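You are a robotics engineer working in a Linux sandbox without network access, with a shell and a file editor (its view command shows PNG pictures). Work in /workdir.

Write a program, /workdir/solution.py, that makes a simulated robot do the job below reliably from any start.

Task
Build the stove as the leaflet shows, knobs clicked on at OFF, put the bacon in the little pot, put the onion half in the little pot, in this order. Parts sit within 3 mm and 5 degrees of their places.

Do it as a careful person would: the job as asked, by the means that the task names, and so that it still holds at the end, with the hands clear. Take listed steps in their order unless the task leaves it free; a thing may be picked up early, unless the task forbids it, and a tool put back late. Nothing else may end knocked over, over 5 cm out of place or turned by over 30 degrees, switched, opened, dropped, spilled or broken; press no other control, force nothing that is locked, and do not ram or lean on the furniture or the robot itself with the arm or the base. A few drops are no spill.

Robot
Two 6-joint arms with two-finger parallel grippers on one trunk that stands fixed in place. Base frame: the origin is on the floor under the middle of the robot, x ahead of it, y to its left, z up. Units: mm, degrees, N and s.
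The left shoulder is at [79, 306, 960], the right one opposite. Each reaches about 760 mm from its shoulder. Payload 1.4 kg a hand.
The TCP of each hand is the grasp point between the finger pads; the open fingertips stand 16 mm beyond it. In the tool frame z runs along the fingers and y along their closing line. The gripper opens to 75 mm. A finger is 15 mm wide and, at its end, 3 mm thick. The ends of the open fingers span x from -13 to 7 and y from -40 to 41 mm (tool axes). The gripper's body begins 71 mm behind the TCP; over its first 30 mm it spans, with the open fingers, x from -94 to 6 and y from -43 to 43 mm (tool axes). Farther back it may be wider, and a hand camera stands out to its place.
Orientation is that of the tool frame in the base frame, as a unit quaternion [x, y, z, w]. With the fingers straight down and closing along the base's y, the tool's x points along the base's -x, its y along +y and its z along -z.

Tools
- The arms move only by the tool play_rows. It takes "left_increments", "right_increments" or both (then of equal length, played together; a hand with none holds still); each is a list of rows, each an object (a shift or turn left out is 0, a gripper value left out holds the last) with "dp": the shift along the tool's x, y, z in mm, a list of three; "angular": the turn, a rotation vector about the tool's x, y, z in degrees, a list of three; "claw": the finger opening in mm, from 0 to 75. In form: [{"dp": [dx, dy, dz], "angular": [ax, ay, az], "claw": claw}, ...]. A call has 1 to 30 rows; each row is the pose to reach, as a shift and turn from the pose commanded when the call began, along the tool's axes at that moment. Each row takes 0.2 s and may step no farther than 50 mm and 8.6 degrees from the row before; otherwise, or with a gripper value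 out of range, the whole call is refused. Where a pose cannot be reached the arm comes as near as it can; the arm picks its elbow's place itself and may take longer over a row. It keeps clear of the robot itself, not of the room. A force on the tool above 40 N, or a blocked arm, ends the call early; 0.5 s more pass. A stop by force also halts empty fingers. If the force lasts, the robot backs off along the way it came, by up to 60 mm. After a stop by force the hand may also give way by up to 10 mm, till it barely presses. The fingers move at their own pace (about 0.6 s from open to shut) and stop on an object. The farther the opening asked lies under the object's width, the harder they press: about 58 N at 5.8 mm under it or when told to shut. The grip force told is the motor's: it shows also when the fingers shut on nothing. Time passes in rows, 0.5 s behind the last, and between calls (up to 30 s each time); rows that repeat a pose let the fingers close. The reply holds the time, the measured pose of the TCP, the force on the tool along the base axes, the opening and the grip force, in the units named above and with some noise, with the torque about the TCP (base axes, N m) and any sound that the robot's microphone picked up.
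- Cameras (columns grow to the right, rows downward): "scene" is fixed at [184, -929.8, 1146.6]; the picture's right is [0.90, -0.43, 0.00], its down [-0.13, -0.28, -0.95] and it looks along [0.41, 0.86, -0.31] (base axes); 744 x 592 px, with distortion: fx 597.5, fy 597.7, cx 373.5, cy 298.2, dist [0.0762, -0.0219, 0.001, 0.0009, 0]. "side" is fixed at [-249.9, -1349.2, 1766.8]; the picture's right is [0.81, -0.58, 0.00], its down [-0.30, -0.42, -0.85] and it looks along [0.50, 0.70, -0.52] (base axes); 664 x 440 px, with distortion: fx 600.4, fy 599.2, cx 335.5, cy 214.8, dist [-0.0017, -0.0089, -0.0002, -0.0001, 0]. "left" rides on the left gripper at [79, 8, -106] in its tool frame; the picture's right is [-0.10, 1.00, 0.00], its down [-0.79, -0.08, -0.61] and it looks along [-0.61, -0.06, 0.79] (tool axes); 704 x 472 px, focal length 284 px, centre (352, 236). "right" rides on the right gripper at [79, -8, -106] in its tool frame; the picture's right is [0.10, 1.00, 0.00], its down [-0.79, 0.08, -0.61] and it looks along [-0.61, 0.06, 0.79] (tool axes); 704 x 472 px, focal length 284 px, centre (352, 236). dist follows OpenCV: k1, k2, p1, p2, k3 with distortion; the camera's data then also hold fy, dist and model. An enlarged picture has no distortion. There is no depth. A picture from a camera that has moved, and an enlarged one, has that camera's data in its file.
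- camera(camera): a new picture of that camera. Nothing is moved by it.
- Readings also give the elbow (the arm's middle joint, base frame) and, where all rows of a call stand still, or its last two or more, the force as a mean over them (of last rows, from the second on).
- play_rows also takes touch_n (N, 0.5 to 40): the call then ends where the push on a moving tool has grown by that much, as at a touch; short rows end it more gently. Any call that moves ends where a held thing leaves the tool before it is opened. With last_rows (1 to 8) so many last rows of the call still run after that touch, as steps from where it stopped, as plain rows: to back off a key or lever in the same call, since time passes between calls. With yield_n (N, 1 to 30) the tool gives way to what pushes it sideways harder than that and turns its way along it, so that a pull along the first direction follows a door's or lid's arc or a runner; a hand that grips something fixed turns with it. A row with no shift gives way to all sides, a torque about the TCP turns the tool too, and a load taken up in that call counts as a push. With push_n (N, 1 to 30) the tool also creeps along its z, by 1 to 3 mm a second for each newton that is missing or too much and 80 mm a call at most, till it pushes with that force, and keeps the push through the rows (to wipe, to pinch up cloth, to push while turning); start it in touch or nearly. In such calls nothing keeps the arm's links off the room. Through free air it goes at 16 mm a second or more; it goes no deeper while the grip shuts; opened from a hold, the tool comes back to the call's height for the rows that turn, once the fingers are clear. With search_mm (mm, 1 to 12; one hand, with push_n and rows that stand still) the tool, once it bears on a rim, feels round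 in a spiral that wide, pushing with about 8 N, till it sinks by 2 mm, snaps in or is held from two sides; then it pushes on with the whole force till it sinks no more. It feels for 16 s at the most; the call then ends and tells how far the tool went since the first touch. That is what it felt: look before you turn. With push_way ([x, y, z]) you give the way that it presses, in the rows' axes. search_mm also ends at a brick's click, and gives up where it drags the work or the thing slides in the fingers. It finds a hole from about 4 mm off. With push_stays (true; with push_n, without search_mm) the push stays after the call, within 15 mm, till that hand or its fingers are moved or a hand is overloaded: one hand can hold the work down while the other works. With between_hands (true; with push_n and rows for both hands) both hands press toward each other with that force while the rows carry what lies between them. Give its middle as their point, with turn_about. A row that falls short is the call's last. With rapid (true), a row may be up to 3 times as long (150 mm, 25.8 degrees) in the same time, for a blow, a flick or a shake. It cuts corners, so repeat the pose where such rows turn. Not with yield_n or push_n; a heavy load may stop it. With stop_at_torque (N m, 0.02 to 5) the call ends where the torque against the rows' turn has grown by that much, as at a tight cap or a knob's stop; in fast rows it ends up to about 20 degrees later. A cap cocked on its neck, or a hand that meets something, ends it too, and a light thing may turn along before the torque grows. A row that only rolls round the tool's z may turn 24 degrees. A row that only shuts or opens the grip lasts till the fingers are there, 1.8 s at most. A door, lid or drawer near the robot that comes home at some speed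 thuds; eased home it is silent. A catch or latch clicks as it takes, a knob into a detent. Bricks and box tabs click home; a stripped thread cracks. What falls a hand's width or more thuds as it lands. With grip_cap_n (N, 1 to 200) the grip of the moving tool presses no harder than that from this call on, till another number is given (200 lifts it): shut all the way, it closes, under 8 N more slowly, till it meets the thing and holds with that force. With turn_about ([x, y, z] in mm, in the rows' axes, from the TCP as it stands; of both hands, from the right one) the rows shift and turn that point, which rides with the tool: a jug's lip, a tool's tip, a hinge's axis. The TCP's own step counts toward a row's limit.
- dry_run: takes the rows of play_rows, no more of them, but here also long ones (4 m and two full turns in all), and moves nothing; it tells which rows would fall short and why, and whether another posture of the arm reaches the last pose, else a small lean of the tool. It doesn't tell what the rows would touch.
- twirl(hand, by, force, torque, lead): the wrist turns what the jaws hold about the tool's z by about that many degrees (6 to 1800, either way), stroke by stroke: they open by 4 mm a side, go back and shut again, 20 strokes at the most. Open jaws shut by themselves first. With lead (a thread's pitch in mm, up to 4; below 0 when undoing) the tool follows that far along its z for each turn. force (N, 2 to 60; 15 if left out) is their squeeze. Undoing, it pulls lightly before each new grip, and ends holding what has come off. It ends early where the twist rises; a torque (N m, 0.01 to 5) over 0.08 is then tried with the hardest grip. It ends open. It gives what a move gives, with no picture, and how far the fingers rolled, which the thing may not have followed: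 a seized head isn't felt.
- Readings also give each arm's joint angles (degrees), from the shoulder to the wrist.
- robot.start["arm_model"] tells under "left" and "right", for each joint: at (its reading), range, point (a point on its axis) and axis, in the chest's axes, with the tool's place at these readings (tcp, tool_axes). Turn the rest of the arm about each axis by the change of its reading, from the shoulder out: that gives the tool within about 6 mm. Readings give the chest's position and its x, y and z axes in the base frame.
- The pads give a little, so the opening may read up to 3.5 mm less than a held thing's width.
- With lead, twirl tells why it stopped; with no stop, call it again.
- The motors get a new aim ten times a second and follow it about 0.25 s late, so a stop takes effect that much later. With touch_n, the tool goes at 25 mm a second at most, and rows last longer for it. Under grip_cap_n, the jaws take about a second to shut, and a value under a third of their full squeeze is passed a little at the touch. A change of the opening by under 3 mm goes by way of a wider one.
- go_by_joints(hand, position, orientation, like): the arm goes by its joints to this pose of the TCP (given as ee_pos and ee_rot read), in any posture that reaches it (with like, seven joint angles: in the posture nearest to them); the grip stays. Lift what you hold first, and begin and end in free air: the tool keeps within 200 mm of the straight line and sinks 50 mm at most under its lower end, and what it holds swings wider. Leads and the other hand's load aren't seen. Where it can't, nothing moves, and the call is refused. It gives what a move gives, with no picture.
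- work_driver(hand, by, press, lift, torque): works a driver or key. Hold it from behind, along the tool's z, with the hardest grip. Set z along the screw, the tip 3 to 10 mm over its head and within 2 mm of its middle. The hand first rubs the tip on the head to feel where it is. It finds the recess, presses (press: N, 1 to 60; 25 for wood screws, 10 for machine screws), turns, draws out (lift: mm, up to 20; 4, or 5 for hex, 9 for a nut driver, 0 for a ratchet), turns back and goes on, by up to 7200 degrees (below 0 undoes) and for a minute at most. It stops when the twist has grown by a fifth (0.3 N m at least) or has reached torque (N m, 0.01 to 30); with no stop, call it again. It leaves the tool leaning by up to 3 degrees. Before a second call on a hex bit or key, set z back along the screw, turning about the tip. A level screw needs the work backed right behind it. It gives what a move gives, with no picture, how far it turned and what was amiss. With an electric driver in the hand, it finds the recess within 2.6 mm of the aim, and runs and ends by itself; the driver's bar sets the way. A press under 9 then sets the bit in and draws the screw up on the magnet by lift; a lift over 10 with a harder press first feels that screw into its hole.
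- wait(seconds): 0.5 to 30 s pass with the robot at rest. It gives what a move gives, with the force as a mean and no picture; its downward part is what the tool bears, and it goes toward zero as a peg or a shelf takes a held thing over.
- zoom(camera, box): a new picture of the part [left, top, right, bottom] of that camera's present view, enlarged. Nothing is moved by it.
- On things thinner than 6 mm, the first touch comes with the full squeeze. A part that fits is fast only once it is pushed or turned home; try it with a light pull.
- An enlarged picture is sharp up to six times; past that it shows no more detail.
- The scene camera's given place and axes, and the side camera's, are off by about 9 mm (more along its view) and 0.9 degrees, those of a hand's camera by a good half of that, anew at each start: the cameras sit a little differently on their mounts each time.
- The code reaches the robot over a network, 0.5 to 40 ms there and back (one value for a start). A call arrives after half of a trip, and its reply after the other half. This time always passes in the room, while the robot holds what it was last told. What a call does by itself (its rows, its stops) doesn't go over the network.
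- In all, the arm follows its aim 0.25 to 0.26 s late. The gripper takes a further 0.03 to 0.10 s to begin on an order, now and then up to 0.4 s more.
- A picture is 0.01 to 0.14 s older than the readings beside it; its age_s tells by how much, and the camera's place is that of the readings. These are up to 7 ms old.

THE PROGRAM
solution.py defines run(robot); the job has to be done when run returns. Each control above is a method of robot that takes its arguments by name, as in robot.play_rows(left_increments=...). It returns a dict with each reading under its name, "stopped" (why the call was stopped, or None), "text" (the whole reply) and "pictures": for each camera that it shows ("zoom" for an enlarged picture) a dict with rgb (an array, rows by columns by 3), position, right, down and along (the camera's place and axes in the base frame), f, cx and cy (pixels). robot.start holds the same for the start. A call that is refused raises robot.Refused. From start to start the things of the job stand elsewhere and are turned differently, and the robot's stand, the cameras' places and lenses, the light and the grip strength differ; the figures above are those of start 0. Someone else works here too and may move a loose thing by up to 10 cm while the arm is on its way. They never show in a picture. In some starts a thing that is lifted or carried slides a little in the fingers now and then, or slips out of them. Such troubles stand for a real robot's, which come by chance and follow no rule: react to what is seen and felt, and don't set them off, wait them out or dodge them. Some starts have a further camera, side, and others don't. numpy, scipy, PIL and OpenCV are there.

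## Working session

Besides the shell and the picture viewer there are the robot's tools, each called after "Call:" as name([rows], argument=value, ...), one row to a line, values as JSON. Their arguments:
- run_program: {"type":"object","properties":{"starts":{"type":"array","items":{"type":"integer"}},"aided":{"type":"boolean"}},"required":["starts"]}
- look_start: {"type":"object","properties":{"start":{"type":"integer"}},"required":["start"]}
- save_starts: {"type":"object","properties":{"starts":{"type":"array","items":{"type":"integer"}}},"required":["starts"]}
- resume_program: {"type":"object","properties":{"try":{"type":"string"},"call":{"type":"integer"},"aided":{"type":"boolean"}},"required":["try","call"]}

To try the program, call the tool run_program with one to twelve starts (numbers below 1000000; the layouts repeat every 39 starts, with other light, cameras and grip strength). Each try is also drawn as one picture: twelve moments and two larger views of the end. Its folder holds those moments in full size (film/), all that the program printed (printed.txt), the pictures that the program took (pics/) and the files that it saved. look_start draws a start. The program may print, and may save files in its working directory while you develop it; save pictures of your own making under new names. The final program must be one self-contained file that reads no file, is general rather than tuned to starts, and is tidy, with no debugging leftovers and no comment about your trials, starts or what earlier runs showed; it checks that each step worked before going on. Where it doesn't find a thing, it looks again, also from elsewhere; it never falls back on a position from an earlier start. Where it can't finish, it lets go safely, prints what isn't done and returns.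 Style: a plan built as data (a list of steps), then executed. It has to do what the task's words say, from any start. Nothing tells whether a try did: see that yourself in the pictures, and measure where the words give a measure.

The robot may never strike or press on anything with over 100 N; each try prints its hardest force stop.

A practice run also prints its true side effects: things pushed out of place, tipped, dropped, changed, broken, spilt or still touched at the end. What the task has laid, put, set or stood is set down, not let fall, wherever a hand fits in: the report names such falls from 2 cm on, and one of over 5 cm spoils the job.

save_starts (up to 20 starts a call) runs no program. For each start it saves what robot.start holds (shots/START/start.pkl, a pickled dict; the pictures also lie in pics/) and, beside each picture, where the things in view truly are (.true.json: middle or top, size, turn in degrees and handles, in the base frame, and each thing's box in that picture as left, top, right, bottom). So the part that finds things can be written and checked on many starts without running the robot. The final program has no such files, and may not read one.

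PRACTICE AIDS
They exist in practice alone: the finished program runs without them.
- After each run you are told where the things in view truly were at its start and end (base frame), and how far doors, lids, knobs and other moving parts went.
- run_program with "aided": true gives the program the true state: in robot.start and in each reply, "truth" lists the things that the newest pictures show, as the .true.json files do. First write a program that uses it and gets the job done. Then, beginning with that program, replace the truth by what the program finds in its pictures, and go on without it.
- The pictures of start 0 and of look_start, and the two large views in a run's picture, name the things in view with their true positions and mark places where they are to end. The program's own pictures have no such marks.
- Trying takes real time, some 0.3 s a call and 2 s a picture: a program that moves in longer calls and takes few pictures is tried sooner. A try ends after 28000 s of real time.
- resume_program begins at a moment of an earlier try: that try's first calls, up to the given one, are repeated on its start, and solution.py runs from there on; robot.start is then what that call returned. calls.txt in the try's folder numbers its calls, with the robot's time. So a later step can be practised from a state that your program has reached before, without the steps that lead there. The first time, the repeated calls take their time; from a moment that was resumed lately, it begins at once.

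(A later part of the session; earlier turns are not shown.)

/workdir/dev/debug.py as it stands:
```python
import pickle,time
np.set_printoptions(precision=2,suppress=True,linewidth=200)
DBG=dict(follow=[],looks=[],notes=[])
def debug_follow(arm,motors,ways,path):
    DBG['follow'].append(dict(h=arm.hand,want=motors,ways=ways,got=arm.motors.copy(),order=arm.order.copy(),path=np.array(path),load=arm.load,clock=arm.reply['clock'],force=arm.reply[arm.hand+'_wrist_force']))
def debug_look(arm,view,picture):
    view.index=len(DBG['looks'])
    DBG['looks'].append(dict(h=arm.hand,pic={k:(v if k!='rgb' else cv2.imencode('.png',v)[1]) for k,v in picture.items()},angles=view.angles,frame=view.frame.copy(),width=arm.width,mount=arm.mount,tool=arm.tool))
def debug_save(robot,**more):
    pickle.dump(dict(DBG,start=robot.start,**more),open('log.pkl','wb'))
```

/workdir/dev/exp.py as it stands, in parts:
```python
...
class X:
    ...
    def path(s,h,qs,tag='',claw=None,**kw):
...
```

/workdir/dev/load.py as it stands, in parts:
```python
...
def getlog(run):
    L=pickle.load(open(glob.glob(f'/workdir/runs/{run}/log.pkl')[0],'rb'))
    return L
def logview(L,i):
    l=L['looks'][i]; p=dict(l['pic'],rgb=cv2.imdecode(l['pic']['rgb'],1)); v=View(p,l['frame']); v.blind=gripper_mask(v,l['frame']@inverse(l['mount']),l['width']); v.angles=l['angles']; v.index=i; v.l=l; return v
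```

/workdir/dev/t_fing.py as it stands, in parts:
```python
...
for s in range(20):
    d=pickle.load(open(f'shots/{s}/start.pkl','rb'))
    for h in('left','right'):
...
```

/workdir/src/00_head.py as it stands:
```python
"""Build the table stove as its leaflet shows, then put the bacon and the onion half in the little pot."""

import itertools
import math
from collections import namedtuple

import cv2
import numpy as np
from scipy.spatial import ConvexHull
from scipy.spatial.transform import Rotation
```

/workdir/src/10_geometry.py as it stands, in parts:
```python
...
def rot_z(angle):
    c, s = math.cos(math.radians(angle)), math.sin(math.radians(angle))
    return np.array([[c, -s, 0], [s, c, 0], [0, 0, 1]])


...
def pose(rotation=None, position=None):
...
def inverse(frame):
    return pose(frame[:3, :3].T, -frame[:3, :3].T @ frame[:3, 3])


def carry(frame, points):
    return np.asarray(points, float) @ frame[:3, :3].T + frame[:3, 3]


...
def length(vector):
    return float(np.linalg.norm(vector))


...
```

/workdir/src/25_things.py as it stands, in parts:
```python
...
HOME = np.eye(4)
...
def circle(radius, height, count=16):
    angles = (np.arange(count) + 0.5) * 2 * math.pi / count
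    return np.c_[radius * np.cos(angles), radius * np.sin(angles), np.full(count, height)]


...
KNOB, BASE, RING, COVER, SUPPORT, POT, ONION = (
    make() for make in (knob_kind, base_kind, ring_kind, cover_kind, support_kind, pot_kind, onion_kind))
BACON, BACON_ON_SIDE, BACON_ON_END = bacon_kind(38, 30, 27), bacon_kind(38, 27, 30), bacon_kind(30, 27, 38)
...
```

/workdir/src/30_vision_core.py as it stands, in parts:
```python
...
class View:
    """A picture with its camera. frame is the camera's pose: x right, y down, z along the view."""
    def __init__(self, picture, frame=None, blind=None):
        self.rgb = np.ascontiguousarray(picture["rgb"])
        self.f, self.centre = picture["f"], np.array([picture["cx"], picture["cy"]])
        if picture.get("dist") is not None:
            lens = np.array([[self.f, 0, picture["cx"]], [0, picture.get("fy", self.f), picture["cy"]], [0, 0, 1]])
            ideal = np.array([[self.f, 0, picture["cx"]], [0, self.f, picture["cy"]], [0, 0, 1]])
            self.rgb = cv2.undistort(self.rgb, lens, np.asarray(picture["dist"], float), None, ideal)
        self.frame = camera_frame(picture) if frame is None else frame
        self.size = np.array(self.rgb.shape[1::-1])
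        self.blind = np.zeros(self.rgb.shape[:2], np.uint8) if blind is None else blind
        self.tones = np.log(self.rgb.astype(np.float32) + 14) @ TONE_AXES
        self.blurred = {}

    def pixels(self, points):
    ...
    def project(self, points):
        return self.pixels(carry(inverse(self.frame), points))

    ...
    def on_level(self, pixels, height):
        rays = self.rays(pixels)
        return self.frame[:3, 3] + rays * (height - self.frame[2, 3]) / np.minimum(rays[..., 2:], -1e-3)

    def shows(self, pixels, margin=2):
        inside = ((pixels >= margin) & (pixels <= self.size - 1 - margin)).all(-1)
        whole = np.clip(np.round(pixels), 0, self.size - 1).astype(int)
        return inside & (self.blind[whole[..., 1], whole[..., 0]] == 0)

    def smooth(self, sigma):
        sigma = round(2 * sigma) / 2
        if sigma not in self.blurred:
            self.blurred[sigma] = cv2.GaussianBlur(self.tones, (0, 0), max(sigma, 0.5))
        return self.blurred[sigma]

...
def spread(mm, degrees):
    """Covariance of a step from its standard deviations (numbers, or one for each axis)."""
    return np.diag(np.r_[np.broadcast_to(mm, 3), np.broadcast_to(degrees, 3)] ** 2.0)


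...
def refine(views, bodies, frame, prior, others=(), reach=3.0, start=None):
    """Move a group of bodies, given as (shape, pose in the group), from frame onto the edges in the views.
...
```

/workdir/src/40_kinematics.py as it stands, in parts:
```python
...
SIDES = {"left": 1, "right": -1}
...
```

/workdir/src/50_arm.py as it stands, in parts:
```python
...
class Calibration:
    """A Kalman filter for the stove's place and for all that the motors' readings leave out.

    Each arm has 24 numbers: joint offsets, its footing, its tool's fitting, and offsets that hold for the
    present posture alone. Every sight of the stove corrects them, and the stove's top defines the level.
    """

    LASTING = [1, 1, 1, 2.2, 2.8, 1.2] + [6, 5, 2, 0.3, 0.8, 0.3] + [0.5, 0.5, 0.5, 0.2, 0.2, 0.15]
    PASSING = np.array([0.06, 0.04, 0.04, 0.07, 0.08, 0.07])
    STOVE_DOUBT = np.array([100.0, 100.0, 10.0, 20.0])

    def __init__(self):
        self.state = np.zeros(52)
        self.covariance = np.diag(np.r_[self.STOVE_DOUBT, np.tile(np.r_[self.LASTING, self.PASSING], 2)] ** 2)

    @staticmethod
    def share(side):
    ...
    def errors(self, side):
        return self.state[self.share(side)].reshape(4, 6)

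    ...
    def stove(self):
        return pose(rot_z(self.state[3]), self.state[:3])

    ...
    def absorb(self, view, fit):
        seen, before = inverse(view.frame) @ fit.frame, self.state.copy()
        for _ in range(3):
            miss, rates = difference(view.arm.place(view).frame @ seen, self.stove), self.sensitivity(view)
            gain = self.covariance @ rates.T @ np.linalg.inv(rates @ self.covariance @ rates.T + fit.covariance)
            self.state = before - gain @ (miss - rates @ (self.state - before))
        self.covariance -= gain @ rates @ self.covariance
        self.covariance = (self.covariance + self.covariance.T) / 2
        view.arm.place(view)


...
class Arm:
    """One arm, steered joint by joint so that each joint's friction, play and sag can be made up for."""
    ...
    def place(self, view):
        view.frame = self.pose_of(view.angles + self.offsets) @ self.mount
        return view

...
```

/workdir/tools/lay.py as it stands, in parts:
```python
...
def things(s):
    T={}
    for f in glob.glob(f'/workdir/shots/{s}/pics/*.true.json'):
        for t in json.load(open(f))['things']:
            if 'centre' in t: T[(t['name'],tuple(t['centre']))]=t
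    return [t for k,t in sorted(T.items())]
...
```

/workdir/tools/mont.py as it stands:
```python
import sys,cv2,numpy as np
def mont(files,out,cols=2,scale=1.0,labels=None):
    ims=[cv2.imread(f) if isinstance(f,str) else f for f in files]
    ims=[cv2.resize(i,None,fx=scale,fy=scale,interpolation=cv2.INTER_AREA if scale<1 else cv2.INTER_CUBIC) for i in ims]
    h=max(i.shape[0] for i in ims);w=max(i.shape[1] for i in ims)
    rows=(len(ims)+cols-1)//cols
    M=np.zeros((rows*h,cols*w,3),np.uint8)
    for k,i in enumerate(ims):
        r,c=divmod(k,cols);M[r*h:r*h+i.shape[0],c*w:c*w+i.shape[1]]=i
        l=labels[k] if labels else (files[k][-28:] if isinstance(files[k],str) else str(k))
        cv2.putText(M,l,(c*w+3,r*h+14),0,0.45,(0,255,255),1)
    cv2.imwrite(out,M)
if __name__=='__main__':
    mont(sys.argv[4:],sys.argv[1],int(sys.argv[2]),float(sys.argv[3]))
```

View /workdir/view/a.png

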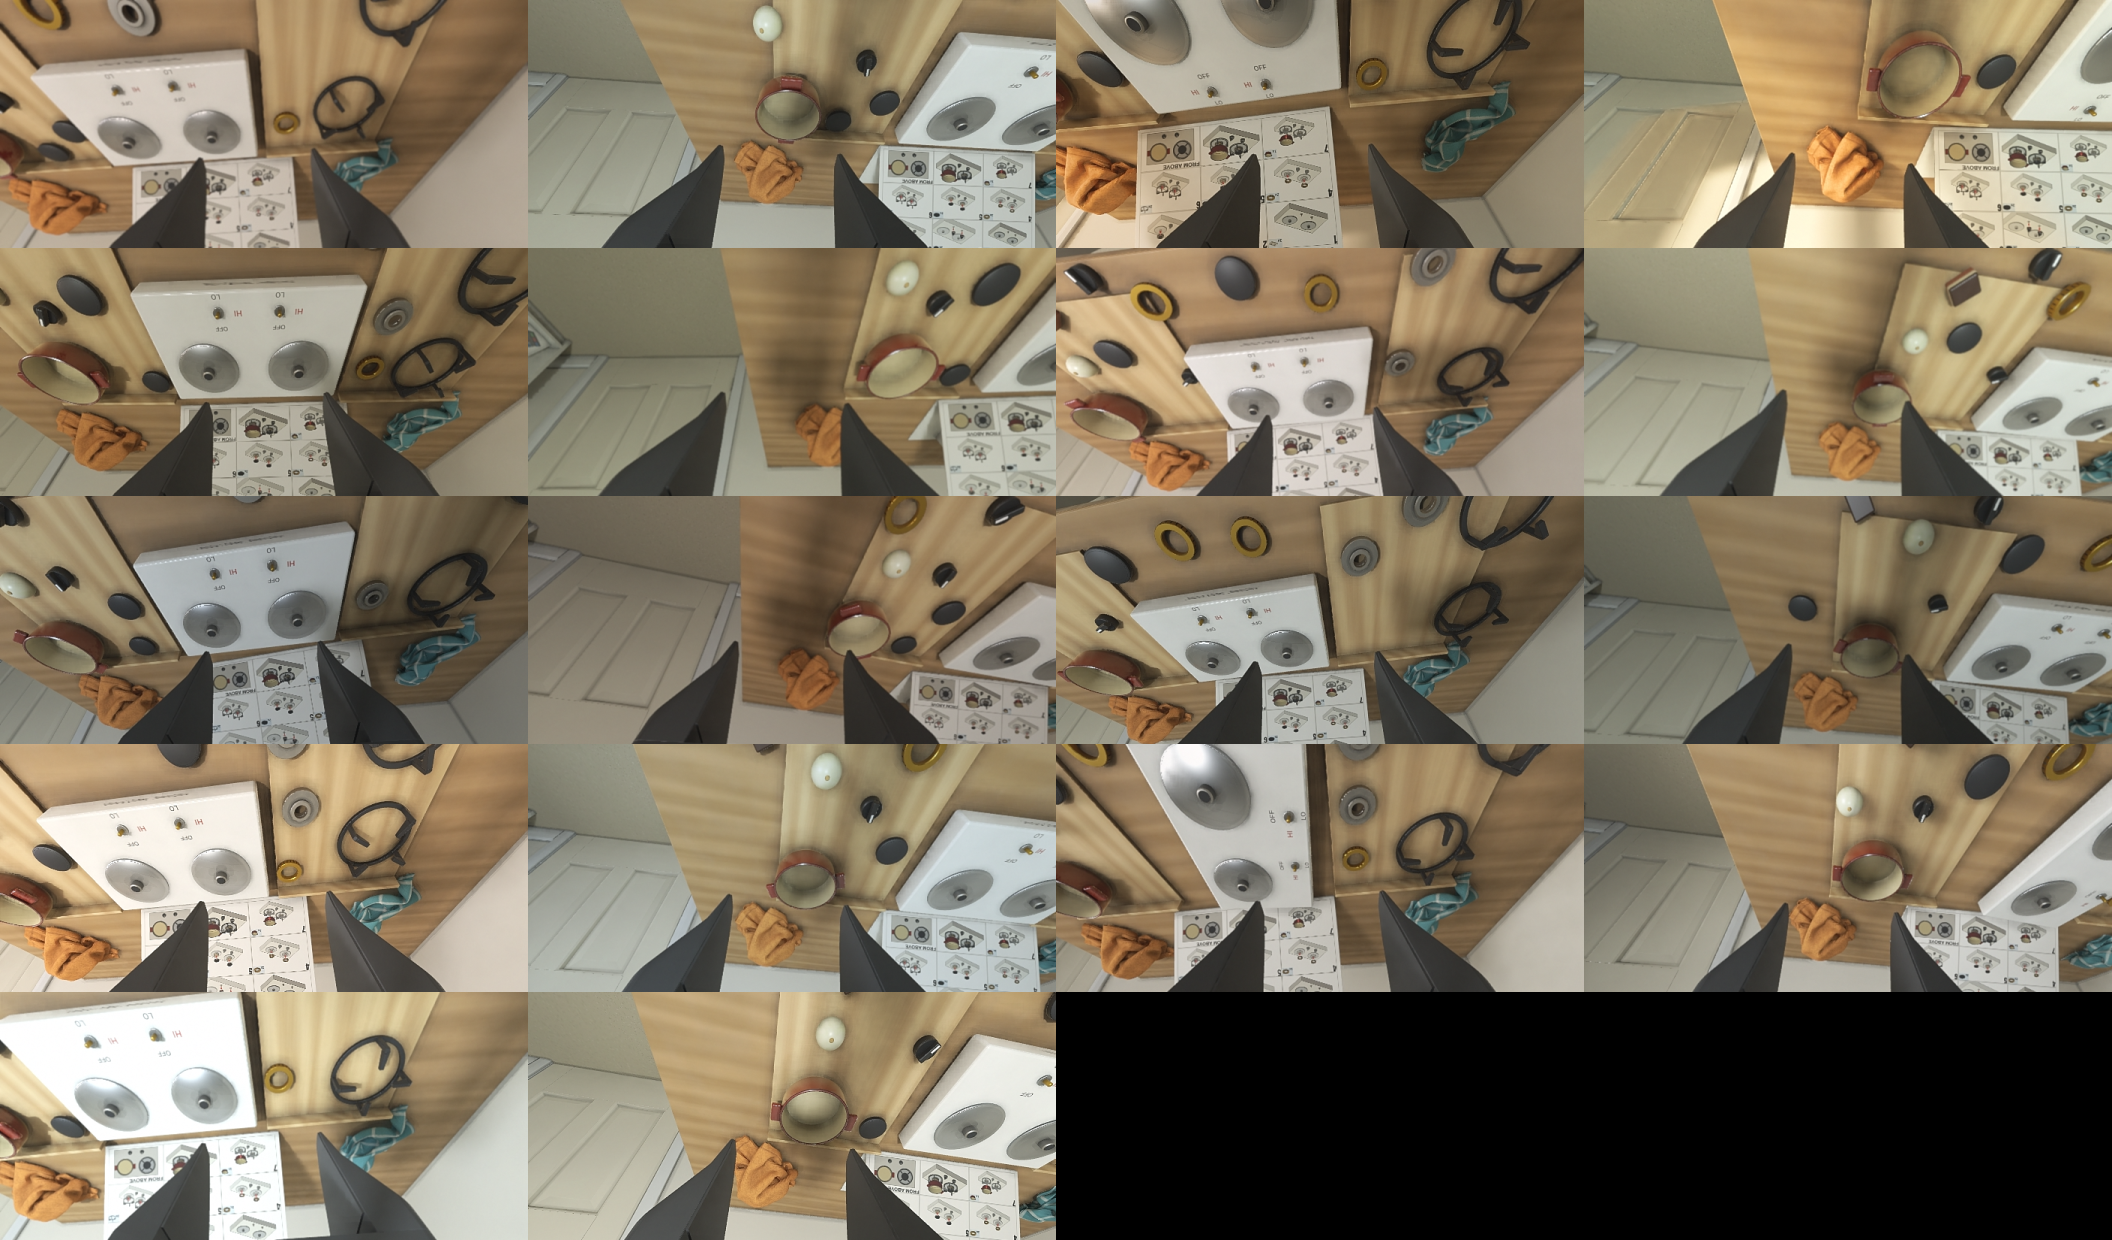

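```bash
cd /workdir && python - <<'E'
import re
s=open('src/50_arm.py').read()
s=s.replace("LASTING = [1, 1, 1, 2.2, 2.8, 1.2] + [6, 5, 2, 0.3, 0.8, 0.3] + [0.5, 0.5, 0.5, 0.2, 0.2, 0.15]","LASTING = [1, 1, 1, 3.5, 2.8, 2.8] + [6, 5, 2, 0.3, 1.0, 0.3] + [0.5, 0.5, 0.5, 0.2, 0.2, 0.15]")
s=s.replace("PASSING = np.array([0.06, 0.04, 0.04, 0.07, 0.08, 0.07])","PASSING = np.array([0.07, 0.06, 0.06, 0.1, 0.1, 0.09])")
s=s.replace("rates.T + fit.covariance)","rates.T + 4 * fit.covariance)")
open('src/50_arm.py','w').write(s)
E
cat >> dev/load.py <<'E'
class FakeRobot:
    def __init__(s,start): s.start=start
NAMES={'alloy ring base':BASE,'bacon':BACON,'black flame cover':COVER,'brass flame ring':RING,'little pot':POT,'onion half':ONION,'pan support':SUPPORT,'stove knob':KNOB}
def truth(s):
    from lay import things
    return things(s%39)
def survey_views(s,calibrated=True):
    L=getlog(f'009_start{s}'); cal=Calibration(); arms={h:Arm(FakeRobot(L['start']),h,cal) for h in SIDES}
    if calibrated:
        cal.state=L['state'].copy(); cal.covariance=L['cov'].copy(); cal.errors(1)[3]=0; cal.errors(-1)[3]=0
    V=[]
    for i,l in enumerate(L['looks']):
        v=logview(L,i); v.arm=arms[l['h']]; v.arm.place(v); V.append(v)
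    return cal,arms,V
E
cat > dev/t_col.py <<'E'
exec(open('/workdir/dev/load.py').read())
L=getlog('009_start3'); l=L['looks'][2]; print({k:v for k,v in l['pic'].items() if k!='rgb'}); print(L['start'].keys())
ims=[]
for s in (0,5,9,6):
    cal,arms,V=survey_views(s)
    print(cal.state[:4],[t for t in truth(s) if 'board' in t['name'] or 'table st' in t['name']])
    for i in (2,9):
        v=V[i]
        X,Y=np.mgrid[800:150:-2,800:-500:-2].astype(np.float32)
        p=v.project(np.dstack([X,Y,X*0+749])).astype(np.float32)
        im=cv2.remap(v.rgb[...,::-1],p,None,cv2.INTER_LINEAR)
        ims.append(im)
mont(ims,'view/a.png',2,1)
E
python dev/t_col.py
```

```text
{'position': array([ 216.2,  317.1, 1115.5]), 'right': array([ 0.18,  0.98, -0.01]), 'down': array([ 0.79, -0.14,  0.6 ]), 'along': array([ 0.59, -0.12, -0.8 ]), 'f': 283.8, 'cx': 352.0, 'cy': 236.0, 'age_s': 0.048}
dict_keys(['stopped', 'text', 'clock', 'left_ee_pos', 'left_ee_rot', 'left_wrist_force', 'left_wrist_torque', 'left_width', 'left_finger_force', 'left_joint angles', 'left_elbow', 'right_ee_pos', 'right_ee_rot', 'right_wrist_force', 'right_wrist_torque', 'right_width', 'right_finger_force', 'right_joint angles', 'right_elbow', 'chest position', 'chest axes', 'truth', 'pictures', 'arm_model'])
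[648.33  73.56 792.66 -87.92] [{'name': 'stove grate board', 'centre': [600.0, 390.0, 759.0], 'size': [260.0, 320.0, 39.0], 'yaw': -90.0, 'tilt': 0, 'foot_top_z': [740.0, 779.0], 'box': [250, 192, 433, 344]}, {'name': 'table stove', 'centre': [632.0, 75.0, 775.0], 'size': [330.0, 210.0, 71.0], 'yaw': -88.0, 'tilt': 0, 'foot_top_z': [740.0, 811.0], 'box': [33, 254, 283, 359]}]
[532.71 276.37 795.01 -89.61] [{'name': 'little pot board', 'centre': [504.0, -53.0, 759.0], 'size': [260.0, 320.0, 39.0], 'yaw': -91.0, 'tilt': 0, 'foot_top_z': [740.0, 779.0], 'box': [181, 177, 373, 339]}, {'name': 'table stove', 'centre': [535.0, 275.0, 775.0], 'size': [330.0, 210.0, 71.0], 'yaw': -90.0, 'tilt': 0, 'foot_top_z': [740.0, 811.0], 'box': [380, 203, 624, 330]}]
[479.74 121.99 795.94 -89.99] [{'name': 'little pot board', 'centre': [471.0, -199.0, 759.0], 'size': [260.0, 320.0, 39.0], 'yaw': -89.0, 'tilt': 0, 'foot_top_z': [740.0, 779.0], 'box': [0, 160, 119, 328]}, {'name': 'table stove', 'centre': [485.0, 125.0, 775.0], 'size': [330.0, 210.0, 71.0], 'yaw': -90.0, 'tilt': 0, 'foot_top_z': [740.0, 811.0], 'box': [18, 184, 301, 315]}]
[581.4  122.86 794.7  -90.4 ] [{'name': 'little pot board', 'centre': [550.0, -190.0, 759.0], 'size': [260.0, 320.0, 39.0], 'yaw': -90.0, 'tilt': 0, 'foot_top_z': [740.0, 779.0], 'box': [0, 234, 128, 379]}, {'name': 'table stove', 'centre': [585.0, 125.0, 775.0], 'size': [330.0, 210.0, 71.0], 'yaw': -90.0, 'tilt': 0, 'foot_top_z': [740.0, 811.0], 'box': [54, 263, 304, 365]}]
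```

View /workdir/view/a.png

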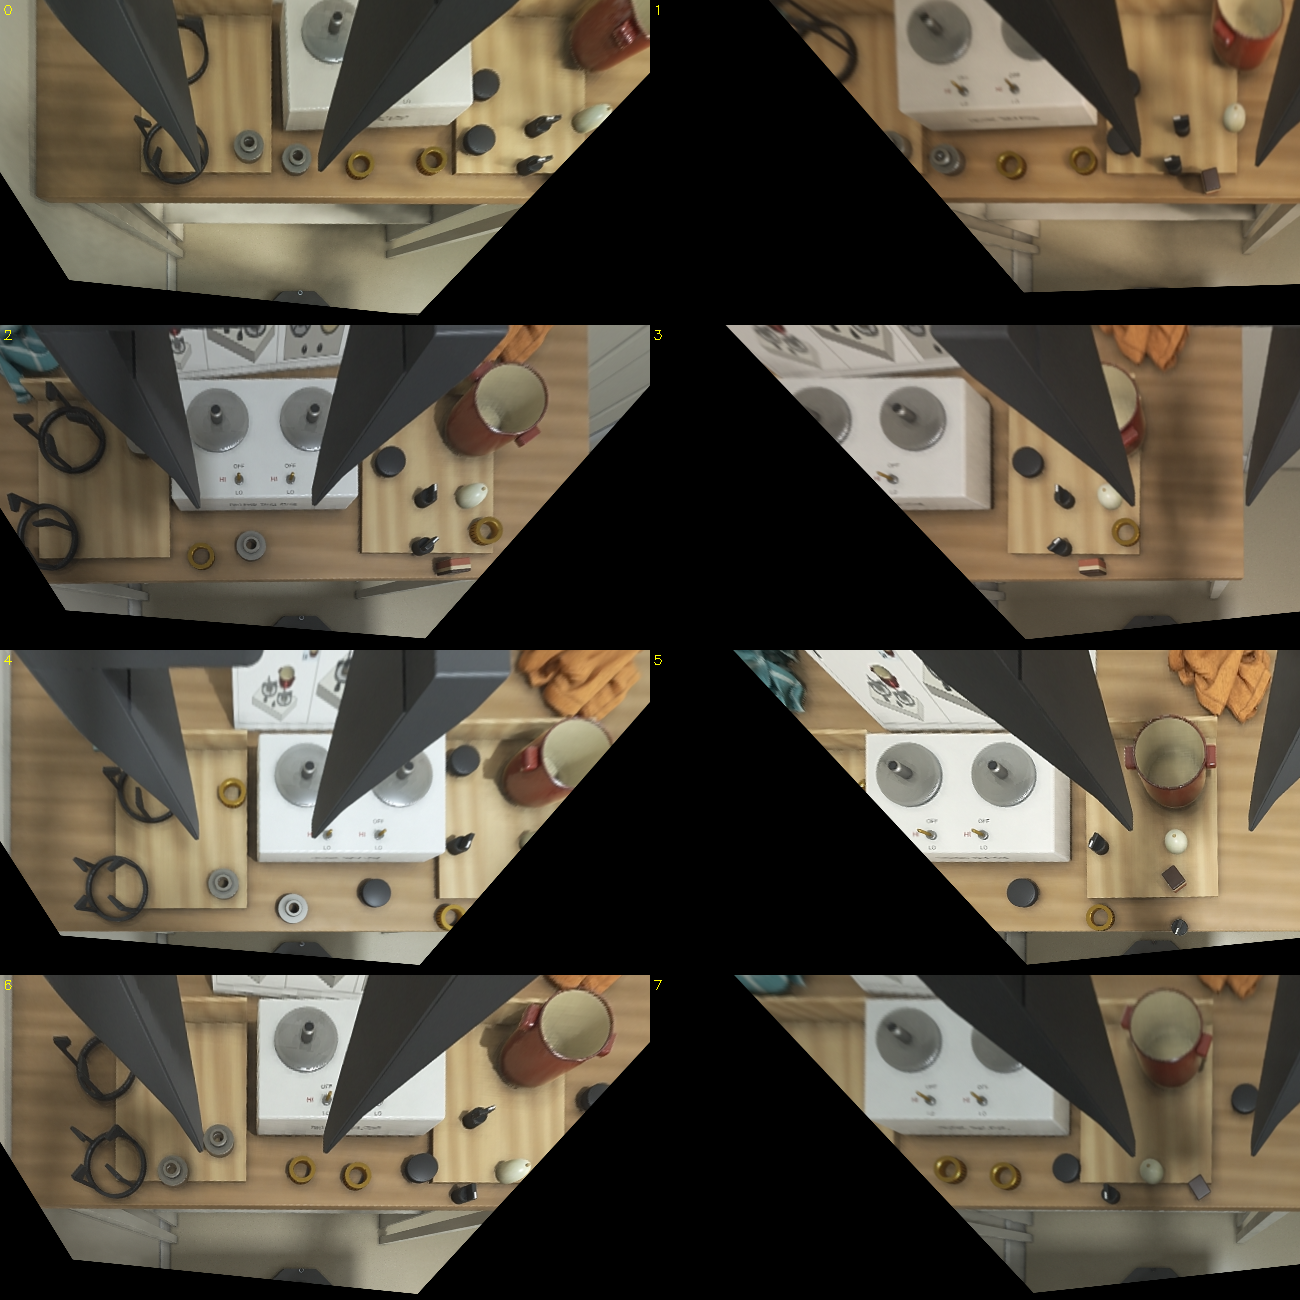

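```bash
cd /workdir && cat > dev/t_col.py <<'E'
exec(open('/workdir/dev/load.py').read())
import collections
def against_wood(view):
    small=view.smooth(1)[::4,::4]
    grid=np.dstack(np.meshgrid(np.arange(0,view.size[0],4),np.arange(0,view.size[1],4)))
    pts=view.on_level(grid,745)
    ok=(view.blind[::4,::4]==0)&(pts[...,0]>150)&(pts[...,0]<850)&(np.abs(pts[...,1])<800)
    warm=small[...,1]*1.0+small[...,2]*0
    return small,ok
data=collections.defaultdict(list)
for s in range(10):
    cal,arms,V=survey_views(s); T=truth(s)
    st=[t for t in T if t['name']=='table stove'][0]; M=cal.stove@inverse(pose(rot_z(st['yaw']),(*st['centre'][:2],792)))
    P=[]
    for t in T:
        if t['name'] in NAMES and not t['tilt']:
            k=NAMES[t['name']]; f=M@pose(rot_z(t['yaw']),(*t['centre'][:2],t['foot_top_z'][0]))
            vs=[v for v in V if v.shows(v.project(f[:3,3])) and length(v.frame[:3,3]-f[:3,3])<520]
            if not vs: continue
            f=refine(vs,[(k.shape,HOME)],f,spread(4,(.5,.5,5)),reach=4).frame
            pr={KNOB:0}if 0 else None
            pts={'knob':circle(9,16),'alloy base':circle(23,11),'brass ring':circle(21,12),'black cover':circle(16,13),'pan support':circle(59,5),'little pot':circle(35,55),'onion half':circle(11,22),'bacon':circle(9,27)}[k.name]
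            P.append((k.name,carry(f,pts),vs))
            if k is POT: P.append(('red',carry(f,circle(59,25)),vs))
    S=cal.stove
    P.append(('white',carry(S,[(x,y,0) for x in(-140,0,140) for y in(-80,-40)]),V)); P.append(('dish',carry(S,circle(40,5)+[82,28,0]),V))
    for v in V:
        def samp(p):
            px=v.project(p); ok=v.shows(px,3)&(carry(inverse(v.frame),p)[:,2]>50); px=px[ok].round().astype(int); return v.smooth(1)[px[:,1],px[:,0]]
        bx=st['centre'][0]-35; by=st['centre'][1]
        bd=samp(carry(M,[(bx+x,by+sg*315+y,749) for sg in(-1,1) for x in range(-120,121,20) for y in range(-90,91,20)]))
        tb=samp(carry(M,[(bx-190,by+y,740) for y in range(-550,551,20)]+[(bx+x,by+y,740) for x in range(-120,121,20) for y in(-560,-520,-490,490,520,560)]))
        if len(bd)<30 or len(tb)<15: continue
        b,t=np.median(bd,0),np.median(tb,0); w=(b+t)/2
        data['wood abs'].append(w); data['board-table'].append(b-t)
        for n,p,vs in P:
            if v in vs:
                x=samp(p)
                if n=='red' and len(x)==16: x=x[np.argsort(-x[:,2])[:4]]
                if len(x)>3: data[n].append(np.median(x,0)-w)
for n,d in data.items():
    d=np.array(d); print('%-12s'%n,len(d),*[np.percentile(d[:,i],[2,16,50,84,98]) for i in range(3)])
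E
python dev/t_col.py
```

```text
wood abs     128 [8.   8.21 8.5  8.74 9.04] [0.3  0.42 0.5  0.57 0.71] [-0.13 -0.11 -0.09 -0.07 -0.05]
board-table  128 [-0.29 -0.12  0.25  0.54  0.76] [-0.13 -0.1  -0.05  0.02  0.25] [-0.05 -0.04 -0.03 -0.01  0.  ]
alloy base   74 [-0.7  -0.29 -0.17  0.06  0.42] [-0.5  -0.43 -0.37 -0.31 -0.2 ] [0.01 0.03 0.04 0.05 0.06]
pan support  26 [-1.45 -1.34 -1.18 -1.11 -1.  ] [-0.51 -0.47 -0.44 -0.39 -0.34] [0.06 0.06 0.07 0.07 0.08]
brass ring   105 [-1.   -0.73 -0.47 -0.19  0.42] [0.12 0.45 0.56 0.64 0.75] [-0.31 -0.28 -0.25 -0.22 -0.05]
white        87 [0.15 0.52 0.8  1.02 1.21] [-0.53 -0.51 -0.46 -0.41 -0.27] [0.03 0.05 0.06 0.07 0.08]
dish         107 [-0.34 -0.17  0.04  0.24  0.44] [-0.5  -0.46 -0.43 -0.36 -0.22] [0.01 0.03 0.05 0.06 0.06]
black cover  101 [-1.46 -1.24 -1.05 -0.76 -0.42] [-0.55 -0.52 -0.49 -0.43 -0.3 ] [0.04 0.06 0.07 0.08 0.09]
onion half   38 [0.09 0.5  0.65 0.79 0.91] [-0.45 -0.41 -0.38 -0.32 -0.24] [-0.03 -0.01  0.01  0.02  0.04]
knob         92 [-1.97 -1.63 -1.4  -1.23 -0.91] [-0.56 -0.5  -0.46 -0.39 -0.26] [0.03 0.05 0.06 0.07 0.08]
little pot   30 [-0.55 -0.24  0.27  0.42  0.56] [-0.21 -0.19 -0.15 -0.09  0.04] [-0.06 -0.04 -0.03 -0.02 -0.01]
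red          30 [-1.21 -0.9  -0.68 -0.53 -0.01] [-0.04  0.12  0.24  0.34  0.43] [0.   0.07 0.19 0.27 0.3 ]
bacon        13 [-1.28 -1.12 -1.03 -0.85 -0.68] [-0.37 -0.25 -0.21 -0.17 -0.14] [0.1  0.12 0.13 0.13 0.14]
```

```bash
cd /workdir && cat > src/35_colours.py <<'E'
# ---------------------------------------------------------------- telling things by their colours

# Tones (brightness, warmth, pinkness) less those of the wood round about, with their spreads.
COLOURS = {
    "board": ((0.1, -0.02, -0.014), (0.35, 0.11, 0.018)),
    "table": ((-0.1, 0.02, 0.014), (0.35, 0.11, 0.018)),
    "black": ((-1.25, -0.45, 0.065), (0.4, 0.12, 0.03)),
    "grey": ((-0.1, -0.4, 0.045), (0.35, 0.1, 0.03)),
    "white": ((0.8, -0.42, 0.04), (0.3, 0.1, 0.035)),
    "cream": ((0.2, -0.2, -0.03), (0.4, 0.08, 0.025)),
    "brass": ((-0.45, 0.52, -0.22), (0.45, 0.2, 0.07)),
    "red": ((-0.6, 0.2, 0.25), (0.45, 0.2, 0.09)),
    "brown": ((-1.0, -0.2, 0.125), (0.35, 0.11, 0.03)),
}
PLAIN_WOOD, WOOD_SPREAD = np.float32([8.5, 0.5, -0.09]), np.float32([0.7, 0.12, 0.035])


def colour_maps(view):
    """For each colour, how surely each pixel has it, whatever the light and the camera's cast."""
    if view.colours is None:
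        tones = view.smooth(1)
        small, wood = tones[::8, ::8], PLAIN_WOOD
        for _ in range(5):
            share = np.exp(-0.5 * (((small - wood) / WOOD_SPREAD) ** 2).sum(2, keepdims=True)) + 1e-9
            wood = (small * share).sum((0, 1)) / share.sum()
        near = cv2.GaussianBlur(np.dstack([small * share, share]), (0, 0), view.f / 45) + 0.02 * np.r_[wood, 1]
        tones = tones - cv2.resize((near[..., :3] / near[..., 3:]).astype(np.float32), tuple(view.size))
        odds = {name: (1 + (((tones - np.float32(mean)) / np.float32(width)) ** 2).sum(2) / 8) ** -6
                for name, (mean, width) in COLOURS.items()}
        total = sum(odds.values()) + 0.002
        view.colours = {name: value / total for name, value in odds.items()}
    return view.colours


def colour_match(views, probes, rotation, origins):
    """How well the views bear out a thing at each of the origins, from 0 to 1.

    probes lists (points, colours); colours that begin with "not" are to be absent.
    """
    match = np.ones(len(origins))
    for points, colours in probes:
        hits, seen = 0.0, 0.0
        for view in views:
            local = (carry(inverse(view.frame), origins).astype(np.float32)[:, None]
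                     + (points @ rotation.T @ view.frame[:3, :3]).astype(np.float32))
            pixels = view.pixels(local).astype(np.float32)
            free = np.float32(view.blind == 0)
            share = sum(colour_maps(view)[name] for name in colours.split() if name != "not")
            image = np.dstack([free * (1 - share if colours.startswith("not") else share), free])
            samples = cv2.remap(image, pixels, None, cv2.INTER_NEAREST).mean(1)
            nearness = np.minimum((300 / np.linalg.norm(origins - view.frame[:3, 3], axis=1)) ** 3, 1.5)
            hits, seen = hits + samples[:, 0] * nearness, seen + samples[:, 1] * nearness
        match *= (hits + 0.003) / (seen + 0.03)
    return match


def floor_grid(low, high, step):
    """Points of a grid between two corners, as rows by columns by (x, y)."""
    return np.dstack(np.meshgrid(*[np.arange(a, b, step) for a, b in zip(low, high)], indexing="ij"))


def likely_places(views, probes, origins, yaws, keep):
    """The best few (match, pose) for a thing, from a grid of origins (rows by columns by 3) and some turns."""
    matches = np.array([colour_match(views, probes, rot_z(yaw), origins.reshape(-1, 3)) for yaw in yaws])
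    matches = matches.reshape(-1, *origins.shape[:2])
    tops = np.argwhere(matches >= maximum_filter(matches, (3, 7, 7), mode=("wrap", "nearest", "nearest")))
    tops = tops[np.argsort(-matches[tuple(tops.T)])[:keep]]
    return [(matches[k, i, j], pose(rot_z(yaws[k]), origins[i, j])) for k, i, j in tops]


E
python - <<'E'
s=open('/workdir/src/00_head.py').read()
s=s.replace("from scipy.spatial import ConvexHull\n","from scipy.ndimage import maximum_filter\n")
open('/workdir/src/00_head.py','w').write(s)
s=open('/workdir/src/30_vision_core.py').read()
s=s.replace("        self.blurred = {}\n","        self.blurred, self.colours = {}, None\n")
open('/workdir/src/30_vision_core.py','w').write(s)
E
cat > dev/t_col2.py <<'E'
exec(open('/workdir/dev/load.py').read())
pal=dict(board=(120,220,240),table=(40,90,150),black=(30,30,30),grey=(140,140,140),white=(255,255,255),cream=(160,255,160),brass=(0,160,0),red=(0,0,255),brown=(200,0,200))
ims=[]
for s,i in ((0,2),(5,9),(9,1),(9,9),(6,8),(2,2)):
    cal,arms,V=survey_views(s); v=V[i]; t=time.time(); C=colour_maps(v); print(time.time()-t)
    im=sum(C[n][...,None]*np.array(pal[n]) for n in C); im=im+(1-sum(C.values()))[...,None]*np.array([255,0,0])
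    ims+=[v.rgb[:340,:,::-1],im.astype(np.uint8)[:340]]
mont([ims[i] for i in (0,2,4,1,3,5,6,8,10,7,9,11)],'view/a.png',3,.8)
E
python dev/t_col2.py
```

```text
0.08632993698120117
0.07705497741699219
0.0762929916381836
0.07297372817993164
0.07559347152709961
0.07958817481994629
```

View /workdir/view/a.png

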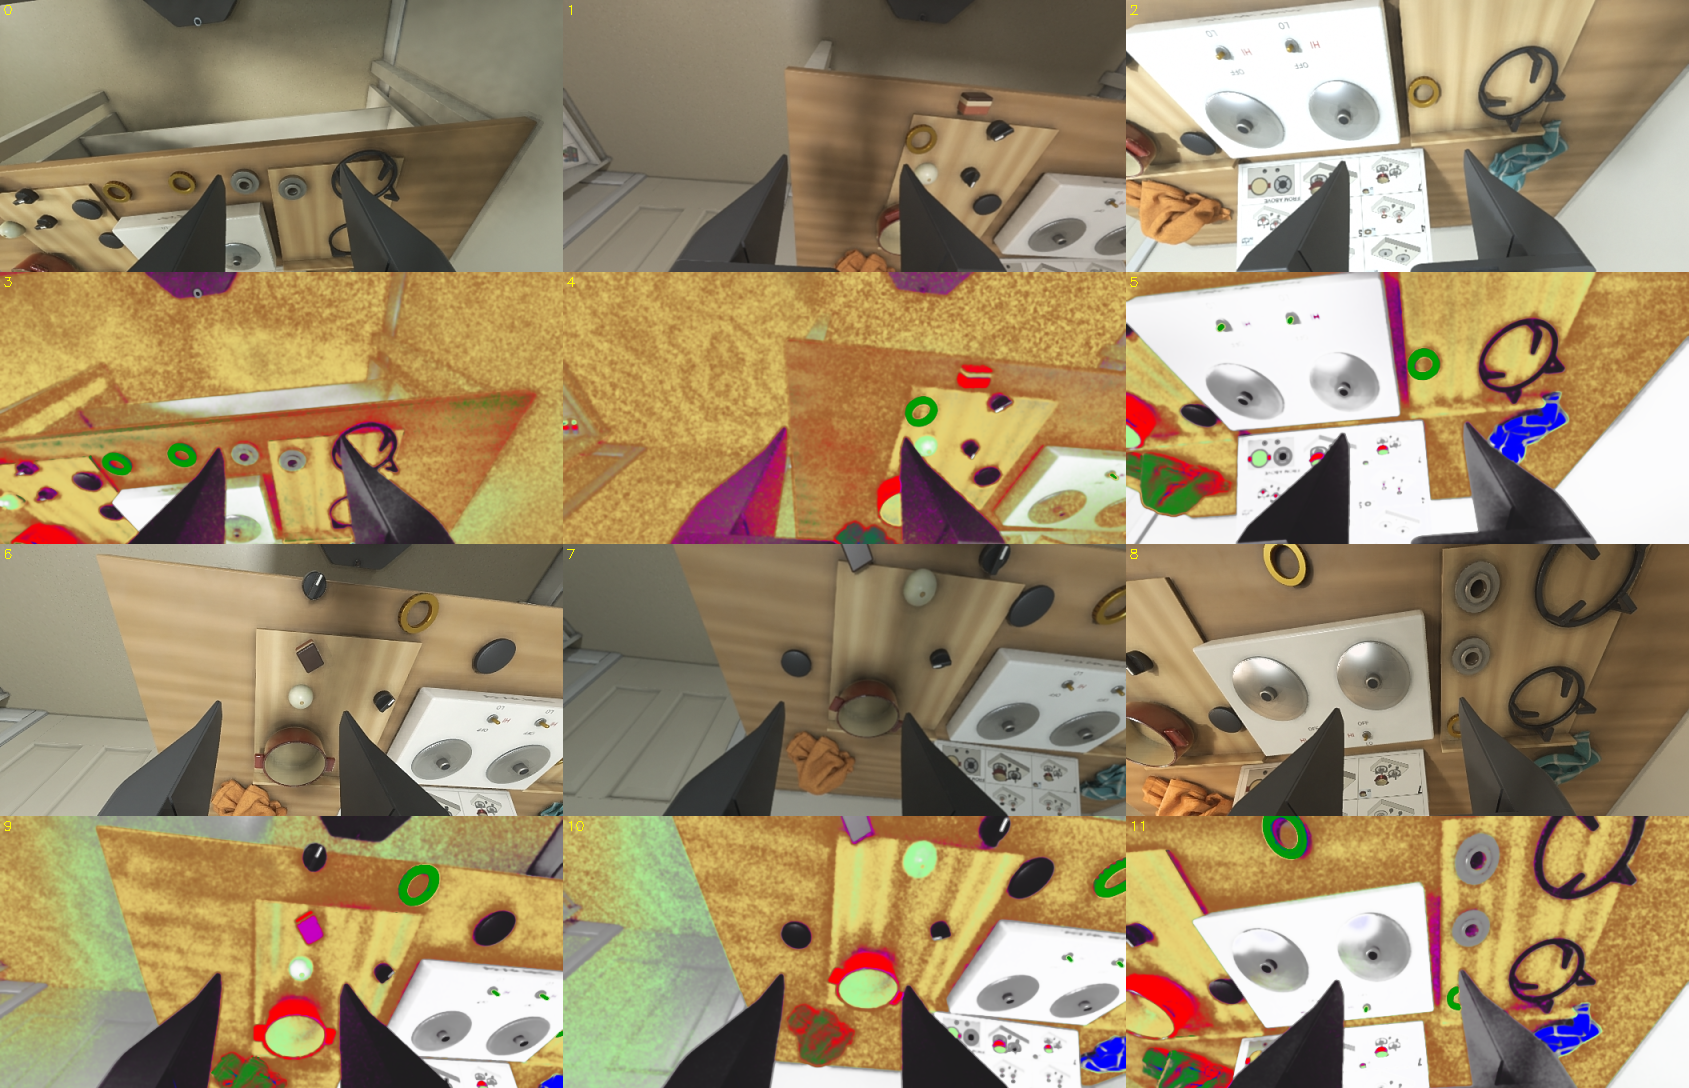

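```bash
cd /workdir && python - <<'E'
s=open('/workdir/src/35_colours.py').read()
s=s.replace('''PLAIN_WOOD, WOOD_SPREAD = np.float32([8.5, 0.5, -0.09]), np.float32([0.7, 0.12, 0.035])''','''PLAIN_WOOD, WOOD_SPREAD = np.float32([8.5, 0.5, -0.09]), np.float32([0.7, 0.085, 0.035])''')
s=s.replace('''        small, wood = tones[::8, ::8], PLAIN_WOOD
        for _ in range(5):''','''        small, wood = tones[::8, ::8], PLAIN_WOOD.copy()
        wood[1] = np.clip(np.percentile(small[..., 1], 88), 0.35, 0.75)
        for _ in range(3):''')
open('/workdir/src/35_colours.py','w').write(s)
E
python dev/t_col2.py; cat > dev/t_bac.py <<'E'
import glob,json,cv2,numpy as np,sys
sys.path.insert(0,'tools')
from mont import mont
ims=[]
for s in range(20):
    for f in sorted(glob.glob(f'/workdir/shots/{s}/pics/*.true.json')):
        if 'right' not in f: continue
        for t in json.load(open(f))['things']:
            if t['name']=='bacon' and 'box' in t:
                im=cv2.imread(f.replace('.true.json','.png')); l,tp,r,b=t['box']; c=((l+r)//2,(tp+b)//2)
                ims.append(cv2.resize(cv2.getRectSubPix(im,(70,70),c),None,fx=3,fy=3,interpolation=cv2.INTER_CUBIC))
mont(ims,'view/b.png',7,1)
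E
python dev/t_bac.py
```

```text
0.08377885818481445
0.08926820755004883
0.07284092903137207
0.07232880592346191
0.07762598991394043
0.07203888893127441
```

View /workdir/view/b.png

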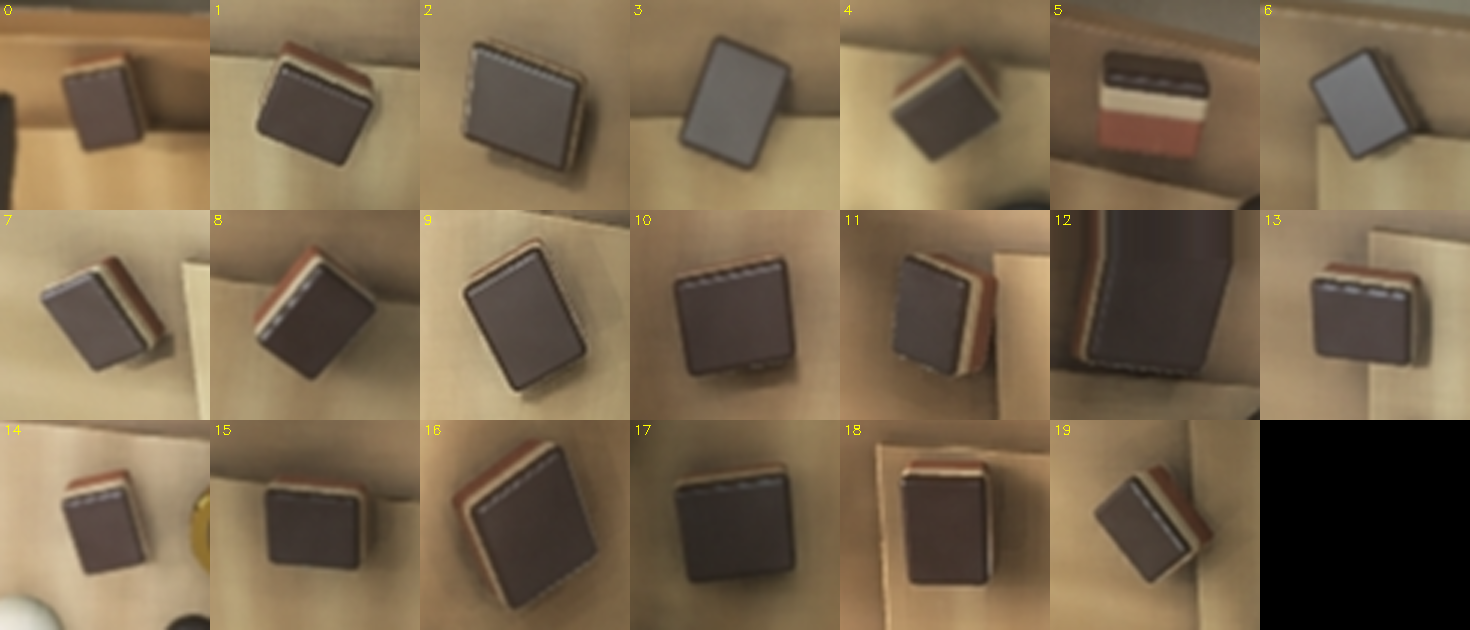

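```bash
cd /workdir && python - <<'E'
exec(open('/workdir/dev/load.py').read())
ims=[]
for s,cams in ((16,('scene','side')),(12,('scene','side'))):
    S=pickle.load(open(f'shots/{s}/start.pkl','rb'))
    for c in cams:
        if c not in S['pictures']: continue
        v=View(S['pictures'][c]); im=np.ascontiguousarray(v.rgb[...,::-1])
        for z in (740,960):
          for x in (0,100,200):
            for y in (-300,-200,-100,0,100,200):
                p=v.project(np.array([x,y,z])).astype(int); cv2.circle(im,tuple(p),2,(0,255,0) if z==740 else (0,0,255),-1)
                if y in(-300,0): cv2.putText(im,f'{x},{y}',tuple(p),0,.35,(0,255,255))
        ims.append(im)
mont(ims,'view/a.png',2,1.2)
E
```

```text
(no output)
```

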